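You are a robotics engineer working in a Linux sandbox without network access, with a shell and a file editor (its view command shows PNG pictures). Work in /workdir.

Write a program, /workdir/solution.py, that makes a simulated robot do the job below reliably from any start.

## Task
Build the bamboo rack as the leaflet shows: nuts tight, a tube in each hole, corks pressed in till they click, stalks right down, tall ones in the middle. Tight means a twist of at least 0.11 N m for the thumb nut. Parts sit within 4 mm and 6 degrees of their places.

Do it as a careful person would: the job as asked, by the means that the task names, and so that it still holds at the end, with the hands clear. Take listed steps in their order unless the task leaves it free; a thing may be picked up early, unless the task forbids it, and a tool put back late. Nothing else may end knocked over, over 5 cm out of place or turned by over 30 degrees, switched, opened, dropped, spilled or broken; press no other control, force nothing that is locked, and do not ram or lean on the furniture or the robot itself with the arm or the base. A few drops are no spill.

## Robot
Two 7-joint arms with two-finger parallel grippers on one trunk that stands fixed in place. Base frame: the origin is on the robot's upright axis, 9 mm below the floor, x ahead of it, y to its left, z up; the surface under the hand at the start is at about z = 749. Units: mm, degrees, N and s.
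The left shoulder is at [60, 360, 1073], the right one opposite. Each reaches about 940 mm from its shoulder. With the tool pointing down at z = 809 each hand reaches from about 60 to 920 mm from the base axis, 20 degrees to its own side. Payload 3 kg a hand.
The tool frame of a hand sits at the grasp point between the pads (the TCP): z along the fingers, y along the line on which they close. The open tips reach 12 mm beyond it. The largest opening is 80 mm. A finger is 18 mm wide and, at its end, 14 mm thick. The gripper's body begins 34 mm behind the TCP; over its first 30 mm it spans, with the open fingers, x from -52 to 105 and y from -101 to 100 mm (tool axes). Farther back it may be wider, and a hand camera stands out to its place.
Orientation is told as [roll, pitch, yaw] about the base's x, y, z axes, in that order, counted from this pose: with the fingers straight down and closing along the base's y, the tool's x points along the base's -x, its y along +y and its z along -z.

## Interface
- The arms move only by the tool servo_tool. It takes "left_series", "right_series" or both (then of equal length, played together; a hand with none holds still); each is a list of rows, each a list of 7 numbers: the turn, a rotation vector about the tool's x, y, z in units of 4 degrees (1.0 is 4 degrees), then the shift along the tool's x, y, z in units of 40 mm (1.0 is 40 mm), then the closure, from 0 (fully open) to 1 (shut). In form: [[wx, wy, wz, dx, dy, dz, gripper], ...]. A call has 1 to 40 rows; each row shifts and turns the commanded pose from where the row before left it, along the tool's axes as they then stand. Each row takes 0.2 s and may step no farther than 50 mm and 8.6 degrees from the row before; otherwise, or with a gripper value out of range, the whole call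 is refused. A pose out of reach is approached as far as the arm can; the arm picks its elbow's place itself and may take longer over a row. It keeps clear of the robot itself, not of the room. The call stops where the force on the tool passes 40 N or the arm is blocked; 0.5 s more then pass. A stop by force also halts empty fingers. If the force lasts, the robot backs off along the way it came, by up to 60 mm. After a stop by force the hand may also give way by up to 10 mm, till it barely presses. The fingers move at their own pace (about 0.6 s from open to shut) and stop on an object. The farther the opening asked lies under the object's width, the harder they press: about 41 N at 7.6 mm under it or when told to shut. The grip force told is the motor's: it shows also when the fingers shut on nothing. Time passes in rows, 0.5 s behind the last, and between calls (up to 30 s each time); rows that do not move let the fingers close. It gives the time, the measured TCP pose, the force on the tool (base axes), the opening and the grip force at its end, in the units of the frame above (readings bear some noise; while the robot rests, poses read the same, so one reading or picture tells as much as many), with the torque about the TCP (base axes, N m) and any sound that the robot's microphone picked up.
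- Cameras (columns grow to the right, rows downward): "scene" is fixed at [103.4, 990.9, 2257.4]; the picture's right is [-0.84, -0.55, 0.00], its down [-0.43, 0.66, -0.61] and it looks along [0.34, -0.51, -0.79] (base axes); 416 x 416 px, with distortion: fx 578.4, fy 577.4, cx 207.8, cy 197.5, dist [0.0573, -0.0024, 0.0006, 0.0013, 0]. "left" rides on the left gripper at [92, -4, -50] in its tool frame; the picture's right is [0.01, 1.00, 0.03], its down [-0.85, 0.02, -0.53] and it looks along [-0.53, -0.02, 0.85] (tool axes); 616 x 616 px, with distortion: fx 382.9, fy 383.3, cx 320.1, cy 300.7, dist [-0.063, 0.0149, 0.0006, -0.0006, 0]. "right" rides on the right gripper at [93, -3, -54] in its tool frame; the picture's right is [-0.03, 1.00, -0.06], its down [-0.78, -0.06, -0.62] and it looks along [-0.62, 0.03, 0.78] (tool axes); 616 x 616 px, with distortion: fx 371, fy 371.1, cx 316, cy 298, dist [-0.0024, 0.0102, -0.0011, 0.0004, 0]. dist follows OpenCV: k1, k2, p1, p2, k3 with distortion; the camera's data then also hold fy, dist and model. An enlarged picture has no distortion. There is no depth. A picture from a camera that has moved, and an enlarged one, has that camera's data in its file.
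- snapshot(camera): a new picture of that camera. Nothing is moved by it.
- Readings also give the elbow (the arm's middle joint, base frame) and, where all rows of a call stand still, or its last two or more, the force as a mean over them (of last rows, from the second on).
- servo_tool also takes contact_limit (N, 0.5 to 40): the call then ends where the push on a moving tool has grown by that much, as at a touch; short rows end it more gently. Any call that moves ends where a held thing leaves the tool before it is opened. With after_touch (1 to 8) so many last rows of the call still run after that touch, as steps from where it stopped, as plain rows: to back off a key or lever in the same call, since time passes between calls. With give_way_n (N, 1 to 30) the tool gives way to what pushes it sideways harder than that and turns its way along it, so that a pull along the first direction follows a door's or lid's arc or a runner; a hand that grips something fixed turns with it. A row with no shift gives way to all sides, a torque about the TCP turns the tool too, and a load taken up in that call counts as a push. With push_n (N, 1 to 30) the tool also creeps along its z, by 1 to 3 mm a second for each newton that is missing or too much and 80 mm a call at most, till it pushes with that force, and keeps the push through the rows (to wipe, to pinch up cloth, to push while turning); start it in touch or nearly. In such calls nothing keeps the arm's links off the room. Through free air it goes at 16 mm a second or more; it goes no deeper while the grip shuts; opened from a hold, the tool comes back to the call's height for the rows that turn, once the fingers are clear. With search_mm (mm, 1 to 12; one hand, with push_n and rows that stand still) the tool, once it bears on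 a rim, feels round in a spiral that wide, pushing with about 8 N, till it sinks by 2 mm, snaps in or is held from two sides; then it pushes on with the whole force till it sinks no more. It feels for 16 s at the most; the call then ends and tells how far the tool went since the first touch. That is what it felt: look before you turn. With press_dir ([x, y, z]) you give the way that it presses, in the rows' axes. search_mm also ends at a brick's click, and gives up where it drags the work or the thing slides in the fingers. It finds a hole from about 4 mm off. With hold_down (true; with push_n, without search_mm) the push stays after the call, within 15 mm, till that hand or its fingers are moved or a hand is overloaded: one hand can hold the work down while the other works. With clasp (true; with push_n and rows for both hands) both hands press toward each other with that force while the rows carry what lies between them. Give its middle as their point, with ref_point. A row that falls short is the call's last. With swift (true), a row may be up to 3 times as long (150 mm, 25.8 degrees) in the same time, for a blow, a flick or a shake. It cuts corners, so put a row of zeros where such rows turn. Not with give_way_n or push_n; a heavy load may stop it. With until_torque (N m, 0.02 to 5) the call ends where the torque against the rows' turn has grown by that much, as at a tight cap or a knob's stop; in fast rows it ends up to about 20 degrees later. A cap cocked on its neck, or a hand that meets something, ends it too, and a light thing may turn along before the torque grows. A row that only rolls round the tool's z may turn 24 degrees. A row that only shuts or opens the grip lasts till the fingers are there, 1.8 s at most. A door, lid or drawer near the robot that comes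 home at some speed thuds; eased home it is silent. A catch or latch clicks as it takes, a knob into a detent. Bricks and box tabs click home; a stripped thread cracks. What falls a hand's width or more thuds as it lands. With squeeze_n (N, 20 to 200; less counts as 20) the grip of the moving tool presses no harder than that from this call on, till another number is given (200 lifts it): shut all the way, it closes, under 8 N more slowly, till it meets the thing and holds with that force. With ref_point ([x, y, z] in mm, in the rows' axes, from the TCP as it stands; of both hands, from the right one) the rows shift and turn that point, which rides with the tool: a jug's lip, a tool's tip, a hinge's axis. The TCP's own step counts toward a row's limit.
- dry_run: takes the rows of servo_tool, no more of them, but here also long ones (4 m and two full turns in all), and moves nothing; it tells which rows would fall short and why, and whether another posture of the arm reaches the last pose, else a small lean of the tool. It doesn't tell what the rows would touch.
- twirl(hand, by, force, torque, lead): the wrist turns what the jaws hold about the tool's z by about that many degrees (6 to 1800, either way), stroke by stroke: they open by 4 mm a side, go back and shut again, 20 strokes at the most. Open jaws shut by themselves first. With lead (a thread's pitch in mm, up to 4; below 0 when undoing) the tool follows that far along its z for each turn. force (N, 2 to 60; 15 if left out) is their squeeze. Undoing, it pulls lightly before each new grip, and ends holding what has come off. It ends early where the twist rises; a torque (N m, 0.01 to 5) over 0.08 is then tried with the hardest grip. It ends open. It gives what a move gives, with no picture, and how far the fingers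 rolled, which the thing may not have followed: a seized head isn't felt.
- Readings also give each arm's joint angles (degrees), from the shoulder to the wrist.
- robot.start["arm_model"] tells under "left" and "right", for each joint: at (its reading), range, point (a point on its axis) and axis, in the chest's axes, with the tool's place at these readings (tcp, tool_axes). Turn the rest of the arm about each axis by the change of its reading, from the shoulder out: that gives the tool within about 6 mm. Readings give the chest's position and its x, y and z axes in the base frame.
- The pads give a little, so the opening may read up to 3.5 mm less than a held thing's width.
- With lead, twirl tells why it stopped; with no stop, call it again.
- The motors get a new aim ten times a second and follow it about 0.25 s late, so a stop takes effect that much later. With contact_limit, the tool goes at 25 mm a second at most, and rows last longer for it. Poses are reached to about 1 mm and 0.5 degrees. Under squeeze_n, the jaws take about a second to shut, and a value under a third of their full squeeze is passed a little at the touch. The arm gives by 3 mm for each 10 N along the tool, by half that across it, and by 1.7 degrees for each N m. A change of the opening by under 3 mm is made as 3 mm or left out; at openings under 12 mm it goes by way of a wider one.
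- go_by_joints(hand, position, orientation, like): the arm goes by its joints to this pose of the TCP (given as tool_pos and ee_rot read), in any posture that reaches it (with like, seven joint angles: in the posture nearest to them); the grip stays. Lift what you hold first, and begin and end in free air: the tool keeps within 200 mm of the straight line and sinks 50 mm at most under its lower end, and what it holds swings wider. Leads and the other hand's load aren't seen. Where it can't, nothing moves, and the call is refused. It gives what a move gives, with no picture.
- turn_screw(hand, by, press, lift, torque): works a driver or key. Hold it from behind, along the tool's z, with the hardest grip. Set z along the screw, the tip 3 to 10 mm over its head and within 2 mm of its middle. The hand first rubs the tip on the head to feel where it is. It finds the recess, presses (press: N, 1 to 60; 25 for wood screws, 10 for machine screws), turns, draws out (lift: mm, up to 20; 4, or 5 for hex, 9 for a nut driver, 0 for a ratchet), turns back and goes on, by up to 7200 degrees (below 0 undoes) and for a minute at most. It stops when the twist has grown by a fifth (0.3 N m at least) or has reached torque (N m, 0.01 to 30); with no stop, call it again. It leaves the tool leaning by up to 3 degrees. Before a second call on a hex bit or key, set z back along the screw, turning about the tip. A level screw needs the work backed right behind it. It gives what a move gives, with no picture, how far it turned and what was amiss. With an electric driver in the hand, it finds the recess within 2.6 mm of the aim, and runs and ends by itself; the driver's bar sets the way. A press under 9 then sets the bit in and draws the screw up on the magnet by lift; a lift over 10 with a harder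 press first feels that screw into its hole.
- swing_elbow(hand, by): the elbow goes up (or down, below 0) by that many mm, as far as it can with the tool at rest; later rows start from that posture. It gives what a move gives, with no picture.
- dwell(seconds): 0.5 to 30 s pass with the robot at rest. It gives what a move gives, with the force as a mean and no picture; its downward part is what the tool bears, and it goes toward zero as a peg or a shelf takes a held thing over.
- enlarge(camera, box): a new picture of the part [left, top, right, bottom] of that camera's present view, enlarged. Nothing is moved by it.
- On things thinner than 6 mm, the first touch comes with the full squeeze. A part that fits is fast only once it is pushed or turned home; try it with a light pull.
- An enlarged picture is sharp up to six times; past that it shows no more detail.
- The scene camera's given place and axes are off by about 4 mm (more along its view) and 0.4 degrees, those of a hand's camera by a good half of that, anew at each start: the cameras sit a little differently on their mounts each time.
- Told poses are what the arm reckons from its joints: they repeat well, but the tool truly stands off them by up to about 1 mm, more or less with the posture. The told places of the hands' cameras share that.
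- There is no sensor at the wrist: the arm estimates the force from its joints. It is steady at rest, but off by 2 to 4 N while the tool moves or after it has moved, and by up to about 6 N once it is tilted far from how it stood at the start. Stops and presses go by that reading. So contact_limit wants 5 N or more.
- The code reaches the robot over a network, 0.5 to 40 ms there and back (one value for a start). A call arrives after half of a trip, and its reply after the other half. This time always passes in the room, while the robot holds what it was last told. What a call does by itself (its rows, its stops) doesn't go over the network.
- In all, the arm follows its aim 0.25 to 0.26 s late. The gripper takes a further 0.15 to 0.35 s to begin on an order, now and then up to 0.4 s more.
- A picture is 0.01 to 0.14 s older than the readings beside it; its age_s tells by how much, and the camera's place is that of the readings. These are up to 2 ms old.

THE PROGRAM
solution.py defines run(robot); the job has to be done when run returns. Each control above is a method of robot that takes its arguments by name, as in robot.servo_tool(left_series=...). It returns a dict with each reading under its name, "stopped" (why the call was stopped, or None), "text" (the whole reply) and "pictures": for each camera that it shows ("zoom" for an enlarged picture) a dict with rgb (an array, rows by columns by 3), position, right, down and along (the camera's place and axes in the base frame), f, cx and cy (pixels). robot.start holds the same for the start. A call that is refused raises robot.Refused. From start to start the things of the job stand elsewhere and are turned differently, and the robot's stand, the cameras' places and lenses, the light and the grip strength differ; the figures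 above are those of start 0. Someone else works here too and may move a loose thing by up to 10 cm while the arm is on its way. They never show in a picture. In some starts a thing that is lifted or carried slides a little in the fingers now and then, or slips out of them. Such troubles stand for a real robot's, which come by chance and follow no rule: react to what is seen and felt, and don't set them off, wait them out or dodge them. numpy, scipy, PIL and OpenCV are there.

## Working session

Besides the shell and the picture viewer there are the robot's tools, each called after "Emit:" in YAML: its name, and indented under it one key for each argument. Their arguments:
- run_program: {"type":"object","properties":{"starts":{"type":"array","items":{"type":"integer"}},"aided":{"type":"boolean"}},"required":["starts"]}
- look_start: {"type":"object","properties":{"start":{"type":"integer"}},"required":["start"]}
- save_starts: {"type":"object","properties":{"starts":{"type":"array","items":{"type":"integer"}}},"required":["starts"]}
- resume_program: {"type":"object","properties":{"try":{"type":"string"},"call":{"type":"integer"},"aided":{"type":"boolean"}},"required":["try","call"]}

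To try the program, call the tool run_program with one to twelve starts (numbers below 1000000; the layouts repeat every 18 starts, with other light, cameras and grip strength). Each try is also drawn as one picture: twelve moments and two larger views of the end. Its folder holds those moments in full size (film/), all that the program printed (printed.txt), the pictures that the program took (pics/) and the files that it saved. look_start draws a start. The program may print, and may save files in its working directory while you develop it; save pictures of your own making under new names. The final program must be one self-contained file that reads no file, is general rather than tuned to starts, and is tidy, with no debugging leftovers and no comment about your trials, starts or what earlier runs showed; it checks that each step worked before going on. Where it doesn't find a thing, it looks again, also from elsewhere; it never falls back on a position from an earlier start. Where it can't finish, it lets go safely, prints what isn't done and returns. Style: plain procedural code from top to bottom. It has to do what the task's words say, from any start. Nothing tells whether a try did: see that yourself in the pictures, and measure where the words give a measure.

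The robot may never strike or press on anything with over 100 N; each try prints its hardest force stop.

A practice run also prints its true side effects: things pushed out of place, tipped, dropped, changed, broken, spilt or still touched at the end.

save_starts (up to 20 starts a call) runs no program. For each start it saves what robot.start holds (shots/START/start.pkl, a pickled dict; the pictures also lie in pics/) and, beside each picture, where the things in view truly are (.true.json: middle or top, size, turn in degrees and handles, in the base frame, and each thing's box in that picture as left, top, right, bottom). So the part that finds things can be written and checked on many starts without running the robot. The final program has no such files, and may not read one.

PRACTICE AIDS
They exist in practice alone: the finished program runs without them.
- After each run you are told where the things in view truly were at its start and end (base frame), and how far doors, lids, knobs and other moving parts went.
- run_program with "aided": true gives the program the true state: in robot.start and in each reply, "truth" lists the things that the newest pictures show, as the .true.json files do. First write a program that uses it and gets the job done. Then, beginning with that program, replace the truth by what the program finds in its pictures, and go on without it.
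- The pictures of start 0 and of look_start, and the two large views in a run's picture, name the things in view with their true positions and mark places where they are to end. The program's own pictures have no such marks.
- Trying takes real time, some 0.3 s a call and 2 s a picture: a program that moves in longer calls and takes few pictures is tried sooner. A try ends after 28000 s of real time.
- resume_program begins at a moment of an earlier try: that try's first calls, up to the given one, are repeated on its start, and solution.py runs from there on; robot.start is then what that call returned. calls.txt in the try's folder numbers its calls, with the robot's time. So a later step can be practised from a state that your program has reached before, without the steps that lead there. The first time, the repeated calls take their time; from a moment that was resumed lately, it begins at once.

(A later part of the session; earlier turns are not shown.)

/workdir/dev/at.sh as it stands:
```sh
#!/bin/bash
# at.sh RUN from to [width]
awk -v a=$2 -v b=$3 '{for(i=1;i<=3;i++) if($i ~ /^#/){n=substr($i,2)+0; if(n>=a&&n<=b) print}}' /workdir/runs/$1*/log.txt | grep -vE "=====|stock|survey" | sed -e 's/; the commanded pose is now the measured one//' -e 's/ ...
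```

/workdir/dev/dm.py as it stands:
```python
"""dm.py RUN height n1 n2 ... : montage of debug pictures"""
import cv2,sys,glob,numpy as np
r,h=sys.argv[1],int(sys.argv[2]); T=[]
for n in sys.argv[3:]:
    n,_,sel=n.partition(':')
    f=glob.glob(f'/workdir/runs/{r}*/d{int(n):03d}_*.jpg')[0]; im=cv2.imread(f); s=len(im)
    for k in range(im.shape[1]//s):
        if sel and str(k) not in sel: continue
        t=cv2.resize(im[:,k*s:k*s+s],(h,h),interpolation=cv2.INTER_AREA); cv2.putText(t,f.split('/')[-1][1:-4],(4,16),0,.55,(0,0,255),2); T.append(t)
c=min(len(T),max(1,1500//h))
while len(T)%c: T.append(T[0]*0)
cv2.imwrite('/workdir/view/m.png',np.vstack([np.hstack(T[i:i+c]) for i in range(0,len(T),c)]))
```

```bash
cd /workdir; dev/at.sh 022_start24 328 338 200; echo; dev/at.sh 022_start29 261 290 200 | grep -vE " l [0-9]+ \[\]"; python3 dev/dm.py 022_start24 740 $(grep -E " pic " runs/022_start24/log.txt | grep -E "#(36[5-9]|40[4-7]) " | awk '{print $5":01"}')
```

```text
#328 measured 0.43 [0.28 0 -0.76 0.51 -0.19 -0] rack 0.53 [-0.01 -0.1 0.05 -0.02] host 0.44 [-0.42 -0.83 -0.32]
#328 pic 38 align
#328 error [0.15 -0.56 -13.5 0.1 0.04 0]
#329  r 2 [] -> [637.9 -20.7 869.6] e[-0.4 0.9 0.1] F[-0.5 0.9 -0.3] w27.0 
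#330  r 10 [[CL 9]] -> [638.4 -21 860.6] e[0.1 0.6 5.4] F[-0.2 -0.6 0.1] w27.0 st 10: CONTACT
#330 inserted [0.13 0.6 4.15 -0 -0 -0]
#331  r 24 [] -> [638.4 -20.9 859] e[0 0.1 0.1] F[-1.6 -0.5 -1] w27.0 
#332  r 5 [[CL 9]] -> [638.8 -21.8 856.1] e[0.5 -0.2 0.9] F[-0.9 1.2 2.7] w27.0 
#332 inserted [0.53 -0.2 -0.35 -0 -0 -0]
#333  r 12 [[CL 14]] -> [639.6 -20.9 855.8] e[0.8 0.9 8.4] F[-1.8 0.3 15.2] w27.0 
#334  r 15 [[CL 21]] -> [640.2 -20.1 854.9] e[1.4 1.7 9.8] F[-3.7 -1.3 33.1] w27.0 heard: snap
#335  r 2 [] -> [640.7 -19.4 856.3] e[0.5 0.7 1.4] F[-0.5 0 0.7] w44.1 heard: pop
#336  r 4 [] -> [637.9 -22 893.3] e[-2.4 -2.3 -18] F[0.1 1.3 -0.3] w44.1 
#338 in place [cork -25 99.4] 0.8 [1.43 1.17 1.55 -1 0.44 -0.01]
#338 pic 39 check
#338 plan cork right lean 0 [0 0 21.5] pick <[738.9 -226.6 760.6] z[0 0 -1] x-170> 43.8 7.69 put <[621.3 -69.5 857.4] z[0 0 -1] x-150> 43.8 6.83 True

#262 measured 0.61 [0.03 -0.34 -0.3 -0.01 0.12 0] rack 0.65 [-0.04 0.15 -0.18 -0.13] host 0.7 [0.56 -0.08 -0.23]
#262 pic 31 align
#262 error [-0.44 -1.7 -13.7 0.11 -0.05 0]
#263  r 2 [] -> [623.4 101.3 876.7] e[-0.1 0.4 0.6] F[1.6 -0.8 -0.1] w26.8 
#264  r 10 [[CL 9]] -> [624.4 102.2 867.7] e[0.9 1.3 5.7] F[1.1 0.9 6.9] w26.8 
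#264 inserted [0.86 1.34 4.49 0.01 0 0]
#265  r 24 [] -> [625.1 102.6 867.3] e[0.7 0.4 1.3] F[0 2.7 7.5] w26.8 
#266  r 6 [[CL 9]] -> [624.6 102.1 866.9] e[1.1 1.2 4.9] F[-0.5 2.3 14.2] w26.8 
#266 inserted [1.06 1.24 3.69 0.01 -0.01 -0]
#267  r 24 [] -> [624.7 101.5 866] e[0.1 -0.6 0.8] F[0.3 -0.7 18.7] w26.8 
#268  r 5 [[CL 9]] -> [625 101.5 866.1] e[1.5 0.6 4.1] F[0.6 0.7 24.1] w26.8 
#268 inserted [1.46 0.64 2.89 0 -0 -0]
#269  r 4 [] -> [620.7 98.3 866.9] e[-2.8 -2.6 -15.2] F[2.2 1.6 1.2] w26.8 
#269 SETBACK the cork would not go in
#270  r 1 [] -> [622.1 100.8 881.9] e[-0.9 -0.1 -0.2] F[0.4 -0.5 -1.4] w26.8 
#271  r 4 [] -> [622.8 101.1 882.6] e[-0.2 0.2 0.5] F[-0.1 -0.4 -1.2] w26.8 
#272 watch left 0 5.07 <[524.2 266.5 1027.5] z[0.23 -0.41 -0.88] x119>
#273 watch left 94 5.48 <[757.5 240.8 1026.3] z[-0.33 -0.33 -0.88] x44>
#276 measured 0.65 [-1.18 0.41 -0.46 -1.03 -4.62 0] rack 0.54 [0.04 -0.49 0.37 0.13] host 0.73 [0.75 0.06 -0.34]
#276 pic 32 align
#276 error [0.13 -2.22 -13.3 -4.9 0.54 -0]
#277  r 4 [] -> [623.6 101.2 881.6] e[0.5 0.4 0.3] F[1.3 2.5 -0.2] w26.8 
#278 watch left 0 6.54 <[757.4 240.8 1026.2] z[-0.33 -0.33 -0.88] x45>
#279 watch left 121 6.56 <[507.1 294.2 982.6] z[0.32 -0.56 -0.77] x120>
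#282 measured 0.55 [-0 -0.33 -0.14 -0.03 0.03 -0] rack 0.54 [-0.55 0.12 0.12 0.04] host 0.63 [0.87 -0.09 -0.42]
#282 pic 33 align
#282 error [-0.33 -0.45 -12.2 0.04 0.11 0]
#283  r 2 [] -> [623.2 101.2 875.2] e[0.2 0.4 -0] F[-0.2 2.2 1.7] w26.8 
#284  r 10 [[CL 9]] -> [624 101.9 866.9] e[1 1.1 5.6] F[-1 0.8 8.3] w26.8 
#284 inserted [0.99 1.07 4.4 0.01 -0.01 -0]
#285  r 24 [] -> [624.3 101.8 866.9] e[0.3 -0.1 1.7] F[-0.3 2.6 9.7] w26.8 
#286  r 6 [[CL 9]] -> [624 101.6 866.8] e[1 0.8 5.5] F[0.1 2.7 16.9] w26.8 
#286 inserted [0.99 0.77 4.3 0.01 -0.01 -0]
#287  r 24 [] -> [625 101.8 867] e[1 0.2 1.9] F[0.1 1.3 19.1] w26.8 
#288  r 6 [[CL 9]] -> [622 98.2 853] e[-1 -2.6 -8.3] F[1.2 1.3 -1.8] w28.3 heard: snap | st 6: CONTACT
#288 inserted [-1.01 -2.63 -9.5 -0.02 0.02 0]
#289  r 2 [] -> [622 98.2 853.1] e[0 0 0.1] F[0.9 0.9 -1.6] w42.3 
#290  r 4 [] -> [623.4 103.4 908.9] e[-0.2 0.1 1.1] F[0.9 1.5 -1.9] w42.3 
```

View /workdir/view/m.png

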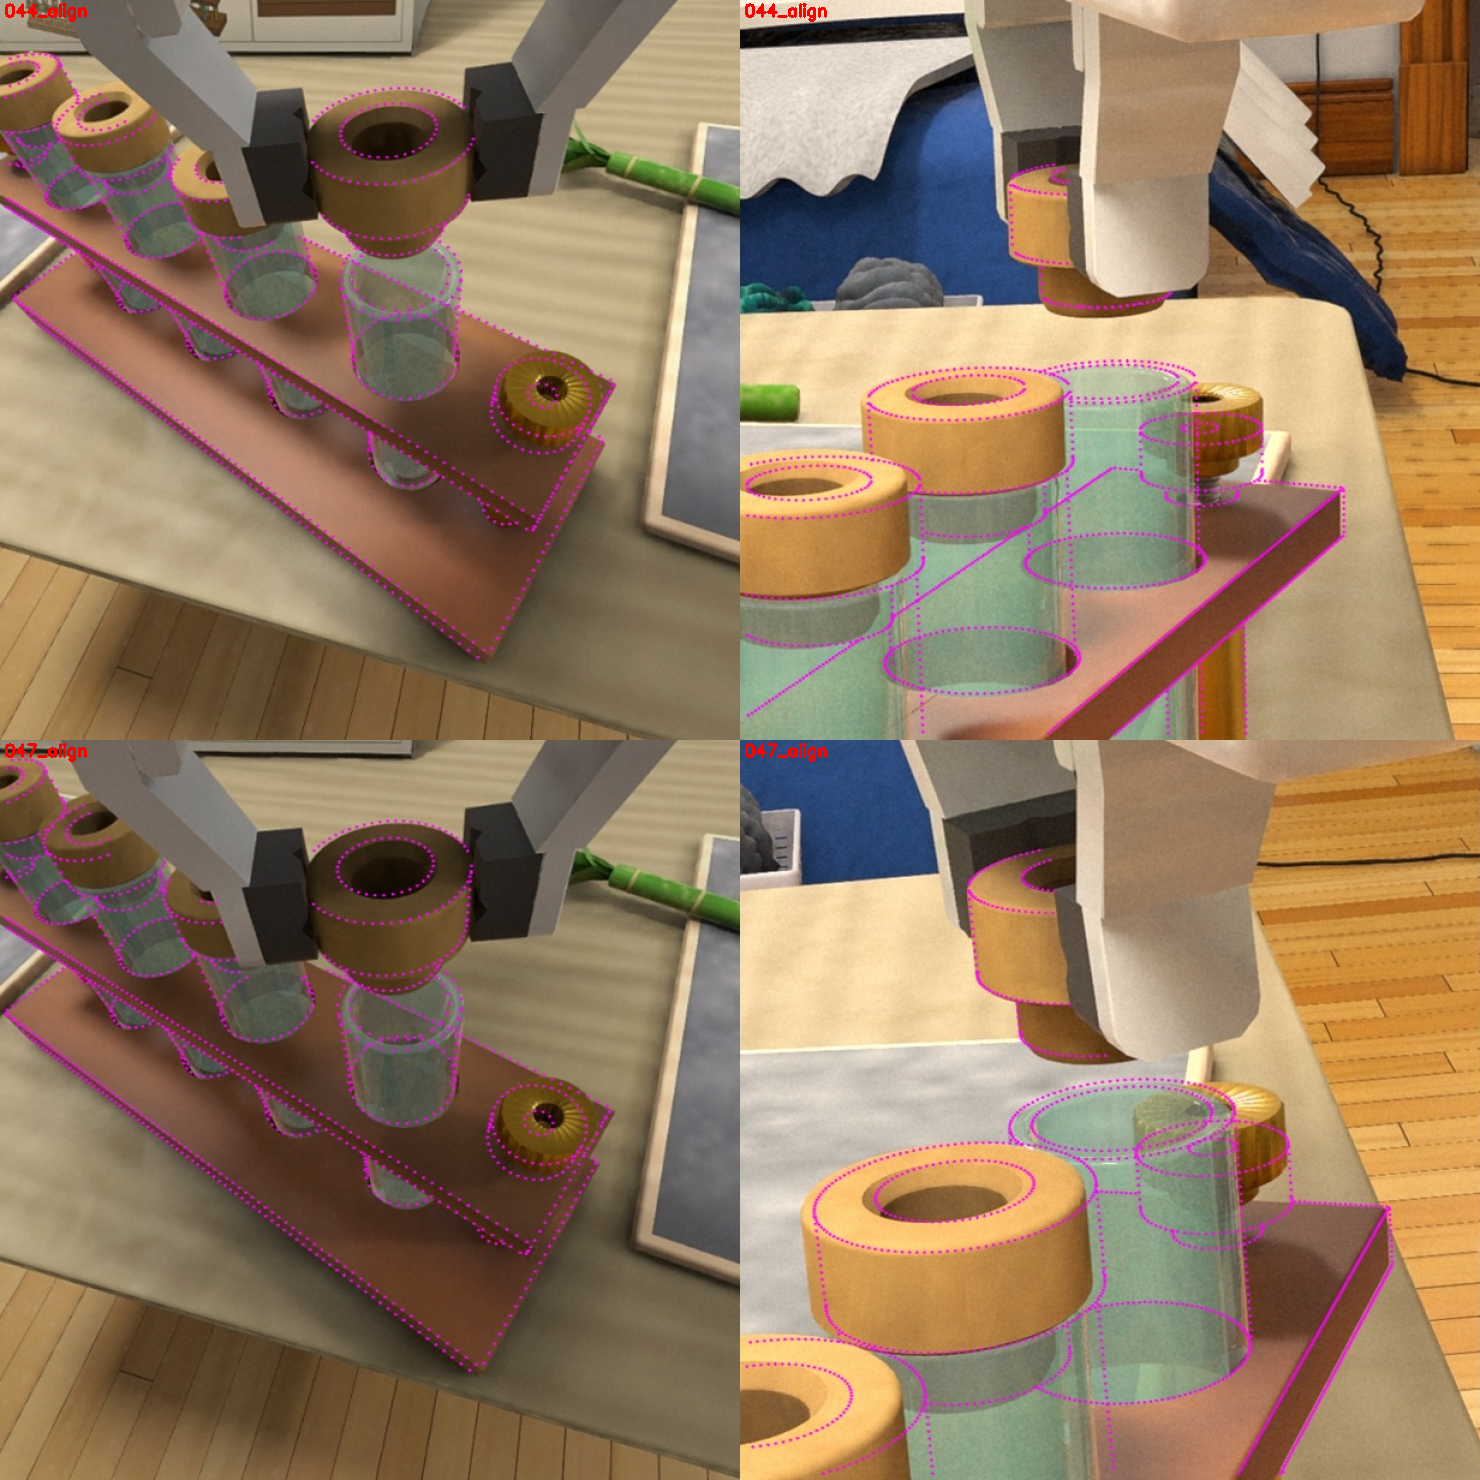

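```bash
cd /workdir; wc -l dev/src/*.py; cat dev/build.py dev/ed.py
```

```text
  173 dev/src/10_head.py
  127 dev/src/20_shapes.py
  117 dev/src/30_arm.py
  204 dev/src/40_view.py
  266 dev/src/50_find.py
  380 dev/src/60_plan.py
  249 dev/src/70_moves.py
  295 dev/src/80_steps.py
 1811 total
"""build.py [final] [stop=N] [resume=RUN:CALL] [exp=file] [keep=0]"""
import sys,glob,re
A=dict(a.split('=') if '=' in a else (a,1) for a in sys.argv[1:])
s=''.join(open(f).read() for f in sorted(glob.glob('/workdir/dev/src/*.py')))
if 'final' in A:
    s=''.join(l for l in s.splitlines(True) if not re.match(r'\s*(note|show|checkpoint)\(',l))
else:
    s+=open('/workdir/dev/debug.py').read()+f"STOP={A.get('stop')}\nKEEP={A.get('keep',1)}\nEXPERIMENT=None\n"
    if 'resume' in A:
        r,c=A['resume'].split(':'); s+=f"RESUME=({c},{open(f'/workdir/runs/{r}/state{c}.pkl','rb').read()!r})\n"
    else: s+="RESUME=None\n"
    if 'fast' in A: s+='def tighten(step): pass\n'
    if 'exp' in A: s+=open(A['exp']).read()
compile(s,'solution.py','exec'); open('/workdir/solution.py','w').write(s); print(s.count('\n'),'lines')
import glob
def sub(old,new,count=1):
    hits=[f for f in sorted(glob.glob('/workdir/dev/src/*.py')) if old in open(f).read()]
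    n=sum(open(f).read().count(old) for f in hits)
    assert n==count,(n,old)
    for f in hits:
        s=open(f).read(); open(f,'w').write(s.replace(old,new))
def fn(name,new):
    import re
    for f in sorted(glob.glob('/workdir/dev/src/*.py')):
        s=open(f).read(); m=re.search(r'^def %s\(.*?(?=^\n\n|\Z)'%name,s,re.S|re.M)
        if m:
            end=m.end()+(2 if not new.strip() else 0)
            open(f,'w').write(s[:m.start()]+(new.strip('\n')+'\n' if new.strip() else '')+s[end:]); return
    raise KeyError(name)
```

```bash
cd /workdir/dev/src; cat 10_head.py 20_shapes.py 30_arm.py
```

```text
"""Builds the bamboo rack: sleeves, rail, thumb nuts, tubes, corks and stalks, in the leaflet's order.

The hand cameras calibrate themselves on a survey of the table. Things are found by matching
their outlines to the edges in several pictures. One hand carries a part while the other watches
it from the side, so that it is lined up with its seat before it goes in.

Lengths are in mm and angles in degrees. A pose is a 4 x 4 matrix in the base frame.
"""
from contextlib import suppress
from functools import cache
from itertools import combinations, product
from math import hypot
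from types import SimpleNamespace as Record

import cv2
import numpy as np
from scipy.spatial import cKDTree
from scipy.spatial.distance import cdist
from scipy.spatial.transform import Rotation

HANDS = ("left", "right")
OTHER = {"left": "right", "right": "left"}
SIDE = {"left": 1, "right": -1}
X_AXIS, Y_AXIS, UP = np.eye(3)

# The kit at its nominal size. The origin of a thing is the middle of its foot.
HOLES = (-75, -25, 25, 75)
RODS = (-112.5, 112.5)
BASE_TOP, POCKET_FLOOR, RAIL_FOOT, RAIL_TOP, ROD_TOP = 21.0, 12.0, 69.0, 77.5, 89.6
TUBE_LENGTH, TUBE_FLOOR, CORK_PLUG, CORK_LENGTH = 96.2, 4.4, 8.8, 20.0
TUBE_TOP = POCKET_FLOOR + TUBE_LENGTH
MAT = 7.6
STEM = {"short stalk": 133.5, "tall stalk": 167.0}
LEAVES = 41.0
STALK_TINT, TUBE_TINT = 0.18, 0.07
HOLDER = {"tube": "tube holder", "short stalk": "stalk holder", "tall stalk": "stalk holder"}

# Solids as (is round, middle x, middle y, half x, half y, lowest z, highest z).
SOLIDS = {
    "base": [(False, 0, 0, 130, 41, 1.5, BASE_TOP)] + [(True, x, 0, 2.87, 2.87, BASE_TOP, ROD_TOP - 1) for x in RODS],
    "rail": [(False, 0, 0, 124.15, 21.15, 0, 8.5)],
    "sleeve": [(True, 0, 0, 6.7, 6.7, 0.4, 47.6)],
    "nut": [(True, 0, 0, 10.15, 10.15, 4.2, 12.3), (True, 0, 0, 6.05, 6.05, 0.3, 4.2)],
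    "tube": [(True, 0, 0, 13.45, 13.45, 1.5, TUBE_LENGTH)],
    "cork": [(True, 0, 0, 14.4, 14.4, CORK_PLUG, 19.5), (True, 0, 0, 10.1, 10.1, 1.0, CORK_PLUG)],
    "short stalk": [(True, 0, 0, 5.55, 5.55, 0.3, STEM["short stalk"])],
    "tall stalk": [(True, 0, 0, 5.55, 5.55, 0.3, STEM["tall stalk"])],
    "stalk holder": [(True, 0, 0, 11.25, 11.25, 0, 38.5)],
    "tube holder": [(True, 0, 0, 19.3, 19.3, 0, 14)],
    "mat": [(False, 0, 0, 123, 128.5, 0, MAT)],
    "rests": [(False, x, -18, 7, 22, 0, 17.5) for x in (-50, 50)] + [(True, x, -90, 6, 6, 0, 24.5) for x in (-34, 34)],
    "hole": [],
}
# Further circles that show on a thing, as (middle x, z, radius).
CIRCLES = {
    "base": [(x, BASE_TOP, 14.6) for x in HOLES],
    "rail": [(x, 8.5, 14.3) for x in HOLES] + [(x, 8.5, 3.65) for x in RODS],
    "sleeve": [(0, 0.2, 3.6), (0, 47.8, 3.6)],
    "nut": [(0, 0.2, 3.1), (0, 12.4, 3.1)],
    "tube": [(0, TUBE_LENGTH, 10.8)],
    "cork": [(0, 0, 6.4), (0, CORK_LENGTH, 8.1)],
    "short stalk": [(0, 22 + 33.3 * k, 5.9) for k in range(4)],
    "tall stalk": [(0, 22 + 33.3 * k, 5.9) for k in range(5)],
    "stalk holder": [(0, 38.5, 6.3)],
    "tube holder": [(0, 14, 14)],
    "hole": [(0, 0, 14.5)],
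}

# The leaflet's steps as (kind, x and z of its foot on the base).
STEPS = ([("sleeve", x, BASE_TOP) for x in RODS] + [("rail", 0, RAIL_FOOT)] + [("nut", x, RAIL_TOP) for x in RODS]
         + [("tube", x, POCKET_FLOOR) for x in HOLES] + [("cork", x, TUBE_TOP - CORK_PLUG) for x in HOLES]
         + [("tall stalk" if abs(x) < 50 else "short stalk", x, POCKET_FLOOR + TUBE_FLOOR) for x in (-75, 75, -25, 25)])
# The height at which the foot of a part meets the rack.
ENTRY = {"sleeve": ROD_TOP, "rail": ROD_TOP, "nut": ROD_TOP, "tube": RAIL_TOP, "cork": TUBE_TOP,
         **dict.fromkeys(STEM, TUBE_TOP - CORK_PLUG + CORK_LENGTH)}
HOVER = 12.0
# How far above its place a part comes to rest until it is screwed down or pressed in.
PROUD = {"nut": 5.8, "cork": 2.0}
PITCH, TWIST = 1.0, 0.28
WIGGLES = {"cork": (3.0, 4.5), "rail": (1.2, 1.5, 2.0)}
# The part that takes another in, where that is not the base.
HOST = {"tube": "rail", "cork": "tube", **dict.fromkeys(STEM, "cork")}

# The pads' middle lies this far ahead of the TCP; long parts are held at these heights, the best first.
PAD_AHEAD, PAD_HALF = 3.2, 8.8
GRIP_HEIGHTS = {"sleeve": (39, 24), "tube": (84, 48, 12), "short stalk": (119, 85, 45), "tall stalk": (122, 152, 137, 90, 50)}
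# Places, as (back along the tool, up), that a hand passes on its way to and from a grip.
APPROACH = 55
SWEEP = ((0, 0), (0, 12), (12, 0), (0, 26), (26, 0), (0, 42), (42, 0), (0, 60), (0, 85), (APPROACH, 0), (APPROACH, 35), (APPROACH, 70))
# Views of each half of the table as (outward shift of the aim, outward azimuth, elevation, distance).
SURVEY = ((-290, 0, 58, 400), (-200, -20, 82, 400), (0, 60, 55, 420), (0, 0, 52, 430), (50, 0, 85, 400), (0, -85, 58, 410))

# What the program knows at present; run() fills it.
now = Record()


class Setback(Exception):
    """A step did not work out."""


# ---------------------------------------------------------------- poses

def unit(v):
    return v / np.maximum(np.linalg.norm(v, axis=-1, keepdims=True), 1e-9)


def turn(axis, degrees):
    return Rotation.from_rotvec(unit(np.asarray(axis, float)) * np.radians(degrees)).as_matrix()


def turn_onto(a, b):
    """The least rotation that takes direction a to direction b."""
    axis = np.cross(a, b)
    if np.linalg.norm(axis) < 1e-9:
        axis = np.cross(a, X_AXIS if abs(a[0]) < 0.9 else Y_AXIS)
    return turn(axis, angle_between(a, b))


def angle_between(a, b):
    return np.degrees(np.arctan2(np.linalg.norm(np.cross(a, b)), np.dot(a, b)))


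def heading(v):
    return np.degrees(np.arctan2(v[1], v[0]))


def pose_of(position, axes=np.eye(3)):
    pose = np.eye(4)
    pose[:3, :3], pose[:3, 3] = axes, position
    return pose


def shifted(pose, by):
    return pose_of(pose[:3, 3] + by, pose[:3, :3])


def inverse(pose):
    return pose_of(-pose[:3, 3] @ pose[:3, :3], pose[:3, :3].T)


def to_world(pose, points):
    return np.asarray(points) @ pose[:3, :3].T + pose[:3, 3]


def to_local(pose, points):
    return (np.asarray(points) - pose[:3, 3]) @ pose[:3, :3]


def tool_axes(roll=0.0, pitch=0.0, yaw=0.0):
    return Rotation.from_euler("xyz", [roll, pitch, yaw], degrees=True).as_matrix() @ np.diag([-1.0, 1.0, -1.0])


def difference(pose, goal):
    """Shift and rotation vector (radians) that lead from one pose to another."""
    return np.r_[goal[:3, 3] - pose[:3, 3], Rotation.from_matrix(goal[:3, :3] @ pose[:3, :3].T).as_rotvec()]


def advanced(pose, step):
    return pose_of(pose[:3, 3] + step[:3], Rotation.from_rotvec(step[3:]).as_matrix() @ pose[:3, :3])


def tilt(pose):
    return angle_between(pose[:3, 2], UP)


def grid(*ranges):
    return np.stack(np.meshgrid(*ranges, indexing="ij"), -1).reshape(-1, len(ranges)).astype(float)


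def span(reach, step):
    return np.arange(-int(reach / step), int(reach / step) + 1) * step


# ---------------------------------------------------------------- shapes

def make_body(kind, pose, solids, circles=(), score=0.0):
    """A rigid body. Its ball, given by the height of its middle and its radius, holds all its solids."""
    middle = (min([s[5] for s in solids], default=0) + max([s[6] for s in solids], default=0)) / 2
    radius = max([hypot(abs(x) + half_x, abs(y) + half_y, max(middle - low, high - middle))
                  for _, x, y, half_x, half_y, low, high in solids], default=0)
    return Record(kind=kind, pose=pose, solids=solids, circles=circles, score=score, ball=(middle, radius))


def thing(kind, pose, score=0.0):
    solids = [(s[0], *(now.scale * np.array(s[1:]))) for s in SOLIDS[kind]]
    return make_body(kind, pose, solids, now.scale * np.array(CIRCLES.get(kind, [])), score)


def with_leaves(body):
    if body.kind not in STEM:
        return body
    stem = body.solids[0][6]
    return make_body(body.kind, body.pose, body.solids + [(True, 0, 0, 9, 9, stem, stem + 14),
                                                          (True, 0, 0, 16, 16, stem + 14, length_of(body.kind))])


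def placed(body, pose):
    return Record(**{**vars(body), "pose": pose})


def length_of(kind):
    return now.scale * (STEM[kind] + LEAVES if kind in STEM else max([s[6] for s in SOLIDS[kind]], default=0))


def middle_of(body):
    return to_world(body.pose, UP * length_of(body.kind) / 2)


def gripper(pose, opening):
    """A hand as solids: pads, finger shanks, body, side box, camera, bracket and wrist."""
    fingers = [(False, 0, side * (opening / 2 + y), half_x, half_y, low, high)
               for y, half_x, half_y, low, high in ((6.7, 8.8, 6.7, -5.6, 12.0), (11, 9.5, 8, -14, -5.6),
                                                    (16.5, 10.5, 8.5, -34, -14)) for side in (-1, 1)]
    body = [(False, 0, 0, 21, 103, -130, -34), (False, -40, 0, 13, 17, -86, -43), (False, 93, 0, 24, 22, -90, -42),
            (False, 52, 0, 30, 17, -104, -68), (True, 0, 0, 46, 46, -305, -95), (False, 0, 62, 30, 30, -162, -120)]
    return make_body("hand", pose, fingers + body)


def surface(solids, spacing):
    points = []
    for is_round, x, y, half_x, half_y, low, high in solids:
        half = np.array([half_x, half_y, (high - low) / 2])
        cube = grid(*[np.linspace(-1, 1, int(2 * size / spacing) + 2) for size in half])
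        cube = cube[abs(cube).max(1) == 1]
        if is_round:
            cube[:, :2] = unit(cube[:, :2]) * abs(cube[:, :2]).max(1, keepdims=True)
        points.append(cube * half + [x, y, (low + high) / 2])
    return np.vstack(points)


def distance_to(body, points):
    """How far points lie outside a body (below zero: inside it)."""
    local = to_local(body.pose, points)
    nearest = np.full(len(local), np.inf)
    for is_round, x, y, half_x, half_y, low, high in body.solids:
        dx, dy = abs(local[:, 0] - x), abs(local[:, 1] - y)
        dx, dy = (np.hypot(dx, dy) - half_x, -np.inf) if is_round else (dx - half_x, dy - half_y)
        dz = np.maximum(low - local[:, 2], local[:, 2] - high)
        outside = np.sqrt(np.maximum(dx, 0) ** 2 + np.maximum(dy, 0) ** 2 + np.maximum(dz, 0) ** 2)
        nearest = np.minimum(nearest, outside + np.minimum(np.maximum(np.maximum(dx, dy), dz), 0))
    return nearest


def hidden(points, eye, bodies):
    """Which points cannot be seen from the eye because one of the bodies is in the way."""
    blocked = np.zeros(len(points), bool)
    sight = unit(points - eye)
    for body in bodies:
        toward = body.pose[:3, 3] + body.ball[0] * body.pose[:3, 2] - eye
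        near = np.flatnonzero((sight @ toward) ** 2 > toward @ toward - body.ball[1] ** 2)
        if not len(near):
            continue
        grow = 0.6 if body.kind == "hand" else -0.12
        start = to_local(body.pose, eye)
        ray = to_local(body.pose, points[near]) - start + 1e-9
        for is_round, x, y, half_x, half_y, low, high in body.solids:
            origin = start - [x, y, (low + high) / 2]
            half = np.array([half_x, half_y, (high - low) / 2]) + grow
            enter, leave = -origin / ray - half / abs(ray), -origin / ray + half / abs(ray)
            if is_round:
                a, b = (ray[:, :2] ** 2).sum(1), ray[:, :2] @ origin[:2]
                root = b * b - a * (origin[:2] @ origin[:2] - half[0] ** 2)
                root = np.sign(root) * np.sqrt(abs(root))
                enter[:, 0], leave[:, 0] = (-b - root) / a, (-b + root) / a
            blocked[near] |= (0 < enter.max(1)) & (enter.max(1) < np.minimum(leave.min(1), 1))
    return blocked


def line_edge(a, b, spacing):
    a, b = np.array(a, float), np.array(b, float)
    count = int(max(2, np.linalg.norm(b - a) / spacing))
    return np.c_[a + (np.arange(count)[:, None] + 0.5) / count * (b - a), np.tile(unit(b - a), (count, 1))]


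def circle_edge(x, y, z, radius, spacing):
    a = np.linspace(0, 2 * np.pi, int(max(8, 2 * np.pi * radius / spacing)), endpoint=False)
    return np.c_[x + radius * np.cos(a), y + radius * np.sin(a), z + 0 * a, -np.sin(a), np.cos(a), 0 * a]


def outline(body, eye, spacing):
    """Points and tangents of the edges that a body shows to the eye."""
    seen_from = to_local(body.pose, eye)
    edges = [circle_edge(x, 0, z, radius, spacing) for x, z, radius in body.circles]
    for is_round, x, y, half_x, half_y, low, high in body.solids:
        if is_round:
            edges += [circle_edge(x, y, z, half_x, spacing) for z in (low, high)]
            dx, dy = seen_from[0] - x, seen_from[1] - y
            aside = np.arccos(min(1.0, half_x / max(np.hypot(dx, dy), 1e-6)))
            corners = [(x + half_x * np.cos(a), y + half_x * np.sin(a))
                       for a in np.arctan2(dy, dx) + np.array([-aside, aside]) if aside > 0]
        else:
            corners = [(x + i * half_x, y + j * half_y) for i, j in ((-1, -1), (-1, 1), (1, 1), (1, -1))]
            edges += [line_edge((*corners[i - 1], z), (*corners[i], z), spacing) for i in range(4) for z in (low, high)]
        edges += [line_edge((*corner, low), (*corner, high), spacing) for corner in corners]
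    edges = np.vstack(edges)
    points, tangents = to_world(body.pose, edges[:, :3]), edges[:, 3:] @ body.pose[:3, :3].T
    keep = ~hidden(points, eye, [body]) & (abs((unit(points - eye) * tangents).sum(1)) < 0.96)
    return points[keep], tangents[keep]


# ---------------------------------------------------------------- arms

def call(control, **arguments):
    reply = getattr(now.robot, control)(**arguments)
    now.read.update(reply)
    now.clicked |= any(line.startswith("heard") and ("snap" in line or "click" in line) for line in reply["text"].splitlines())
    return reply


def tool(hand):
    return pose_of(now.read[hand + "_tool_pos"], tool_axes(*now.read[hand + "_ee_rot"]))


def opening(hand):
    return now.read[hand + "_grip_width"]


def joints(hand):
    return np.array(now.read[hand + "_joint angles"], float)


def shoulder(hand):
    return to_world(now.chest, now.arms[hand]["point"][0])


def backed(pose, by):
    return shifted(pose, -by * pose[:3, 2])


def kinematics(hand, angles):
    """For rows of joint angles: the tool's poses, and a point on and the direction of each joint's axis."""
    model = now.arms[hand]
    pose, points, axes = np.tile(now.chest, (len(angles), 1, 1)), [], []
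    for point, axis, change in zip(np.array(model["point"]), unit(np.array(model["axis"])), (angles - model["at"]).T):
        points.append(pose[:, :3, :3] @ point + pose[:, :3, 3])
        axes.append(pose[:, :3, :3] @ axis)
        step = np.tile(np.eye(4), (len(angles), 1, 1))
        step[:, :3, :3] = Rotation.from_rotvec(np.radians(change)[:, None] * axis).as_matrix()
        step[:, :3, 3] = point - step[:, :3, :3] @ point
        pose = pose @ step
    return pose @ pose_of(model["tcp"], np.transpose(model["tool_axes"])), np.stack(points, 1), np.stack(axes, 1)


def solve(hand, goals, guess):
    """Joint angles, elbow up, for tool poses; and how awkward each is, which is infinite where it is out of reach."""
    low, high = np.transpose(now.arms[hand]["range"])
    angles = guess + np.zeros((len(goals), 7))
    for step in range(22):
        poses, points, axes = kinematics(hand, angles)
        twist = Rotation.from_matrix(goals[:, :3, :3] @ poses[:, :3, :3].transpose(0, 2, 1))
        error = np.c_[(goals[:, :3, 3] - poses[:, :3, 3]) / 300, twist.as_rotvec()]
        if step == 0:
            angles[:, 6] += 2 * np.degrees(np.arctan2((twist.as_quat()[:, :3] * axes[:, 6]).sum(1), twist.as_quat()[:, 3]))
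        else:
            slope = np.concatenate([np.cross(axes, poses[:, None, :3, 3] - points) / 300, axes], 2)
            ease = -np.radians(angles) * [0, 0, 0.8, 0, 0.1, 0, 0] * (step < 16)
            wanted = error - np.einsum("nj,nji->ni", ease, slope)
            change = ease + (slope @ np.linalg.solve(slope.transpose(0, 2, 1) @ slope + 0.002 * np.eye(6), wanted[..., None]))[..., 0]
            angles += np.degrees(change) / np.maximum(1, abs(change).max(1, keepdims=True) / 0.5)
        angles[:, 6] = (angles[:, 6] - (low[6] + high[6]) / 2 + 180) % 360 + (low[6] + high[6]) / 2 - 180
        angles[:, :6] = np.clip(angles[:, :6], np.maximum(low[:6] + 6, [-180, -180, -180, 33, -180, -180]), high[:6] - 6)
    room = np.minimum(angles - low, high - angles)
    awkward = (np.maximum(0, 1 - room / [30, 30, 30, 50, 70, 40, 45]) ** 2).sum(1) * 4 + np.maximum(0, 1 - angles[:, 3] / 55) * 3
    return angles, np.where((abs(error).max(1) < 0.003) & (room[:, 6] > 15), awkward, np.inf)


def postures(hand, goals):
    """As solve, with the forearm rolled over where that is the only way."""
    goals = np.reshape(goals, (-1, 4, 4))
    angles, awkward = np.zeros((len(goals), 7)), np.full(len(goals), np.inf)
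    wrists = goals[:, :3, 3] - 207 * goals[:, :3, 2] - shoulder(hand)
    near = np.linalg.norm(wrists, axis=1) < 800
    swivel = np.outer(heading(wrists.T), np.eye(7)[0]) * now.arms[hand]["axis"][0][2]
    for forearm_roll, steepest in ((0, -1.1), (110, -0.8), (-110, -0.8)):
        chosen = near & np.isinf(awkward) & (goals[:, 2, 2] > steepest) & (goals[:, 2, 2] < 0.1)
        if chosen.any():
            angles[chosen], awkward[chosen] = solve(hand, goals[chosen], swivel[chosen] + [0, 25, 0, 90, forearm_roll, 65, 0])
    return angles, awkward


def follow(hand, poses, width=None, pace=44, rest=1, **options):
    """Moves the tool straight from pose to pose, pace mm a row; tells whether it went all the way.

    Rows count from the pose that the arm aims at. The tool always sticks a little off that,
    so its readings correct the reckoned aim only in part.
    """
    if width is not None:
        now.closure[hand] = float(np.clip(1 - width / 80, 0, 1))
    rows, start = [], tool(hand)
    aim = now.aim[hand] if miss(hand, now.aim[hand]) < 3 else start
    for goal in poses:
        step = difference(aim, goal)
        count = int(max(np.linalg.norm(step[:3]), 300 * np.linalg.norm(step[3:])) / pace) + 1
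        for _ in range(count):
            shift, twist = step.reshape(2, 3) @ aim[:3, :3] / count
            rows.append([*np.degrees(twist) / 4, *shift / 40, now.closure[hand]])
            aim = advanced(aim, step / count)
    rows, now.aim[hand] = np.array(rows + [[0] * 6 + [now.closure[hand]]] * rest).tolist(), aim
    for first in range(0, len(rows), 40):
        if call("servo_tool", **{hand + "_series": rows[first:first + 40]}, **options)["stopped"]:
            now.aim[hand] = tool(hand)
            return False
    trust = min(0.25 + miss(hand, start) / 500, 0.8) if miss(hand, aim) < 3 else 1
    now.aim[hand] = advanced(aim, trust * difference(aim, tool(hand)))
    return True


def miss(hand, goal):
    """How far the tool is from a pose; a degree counts as a millimetre."""
    step = difference(tool(hand), goal)
    return max(np.linalg.norm(step[:3]), np.degrees(np.linalg.norm(step[3:])))


def set_jaws(hand, width, **options):
    follow(hand, [], width, rest=2, **options)
```

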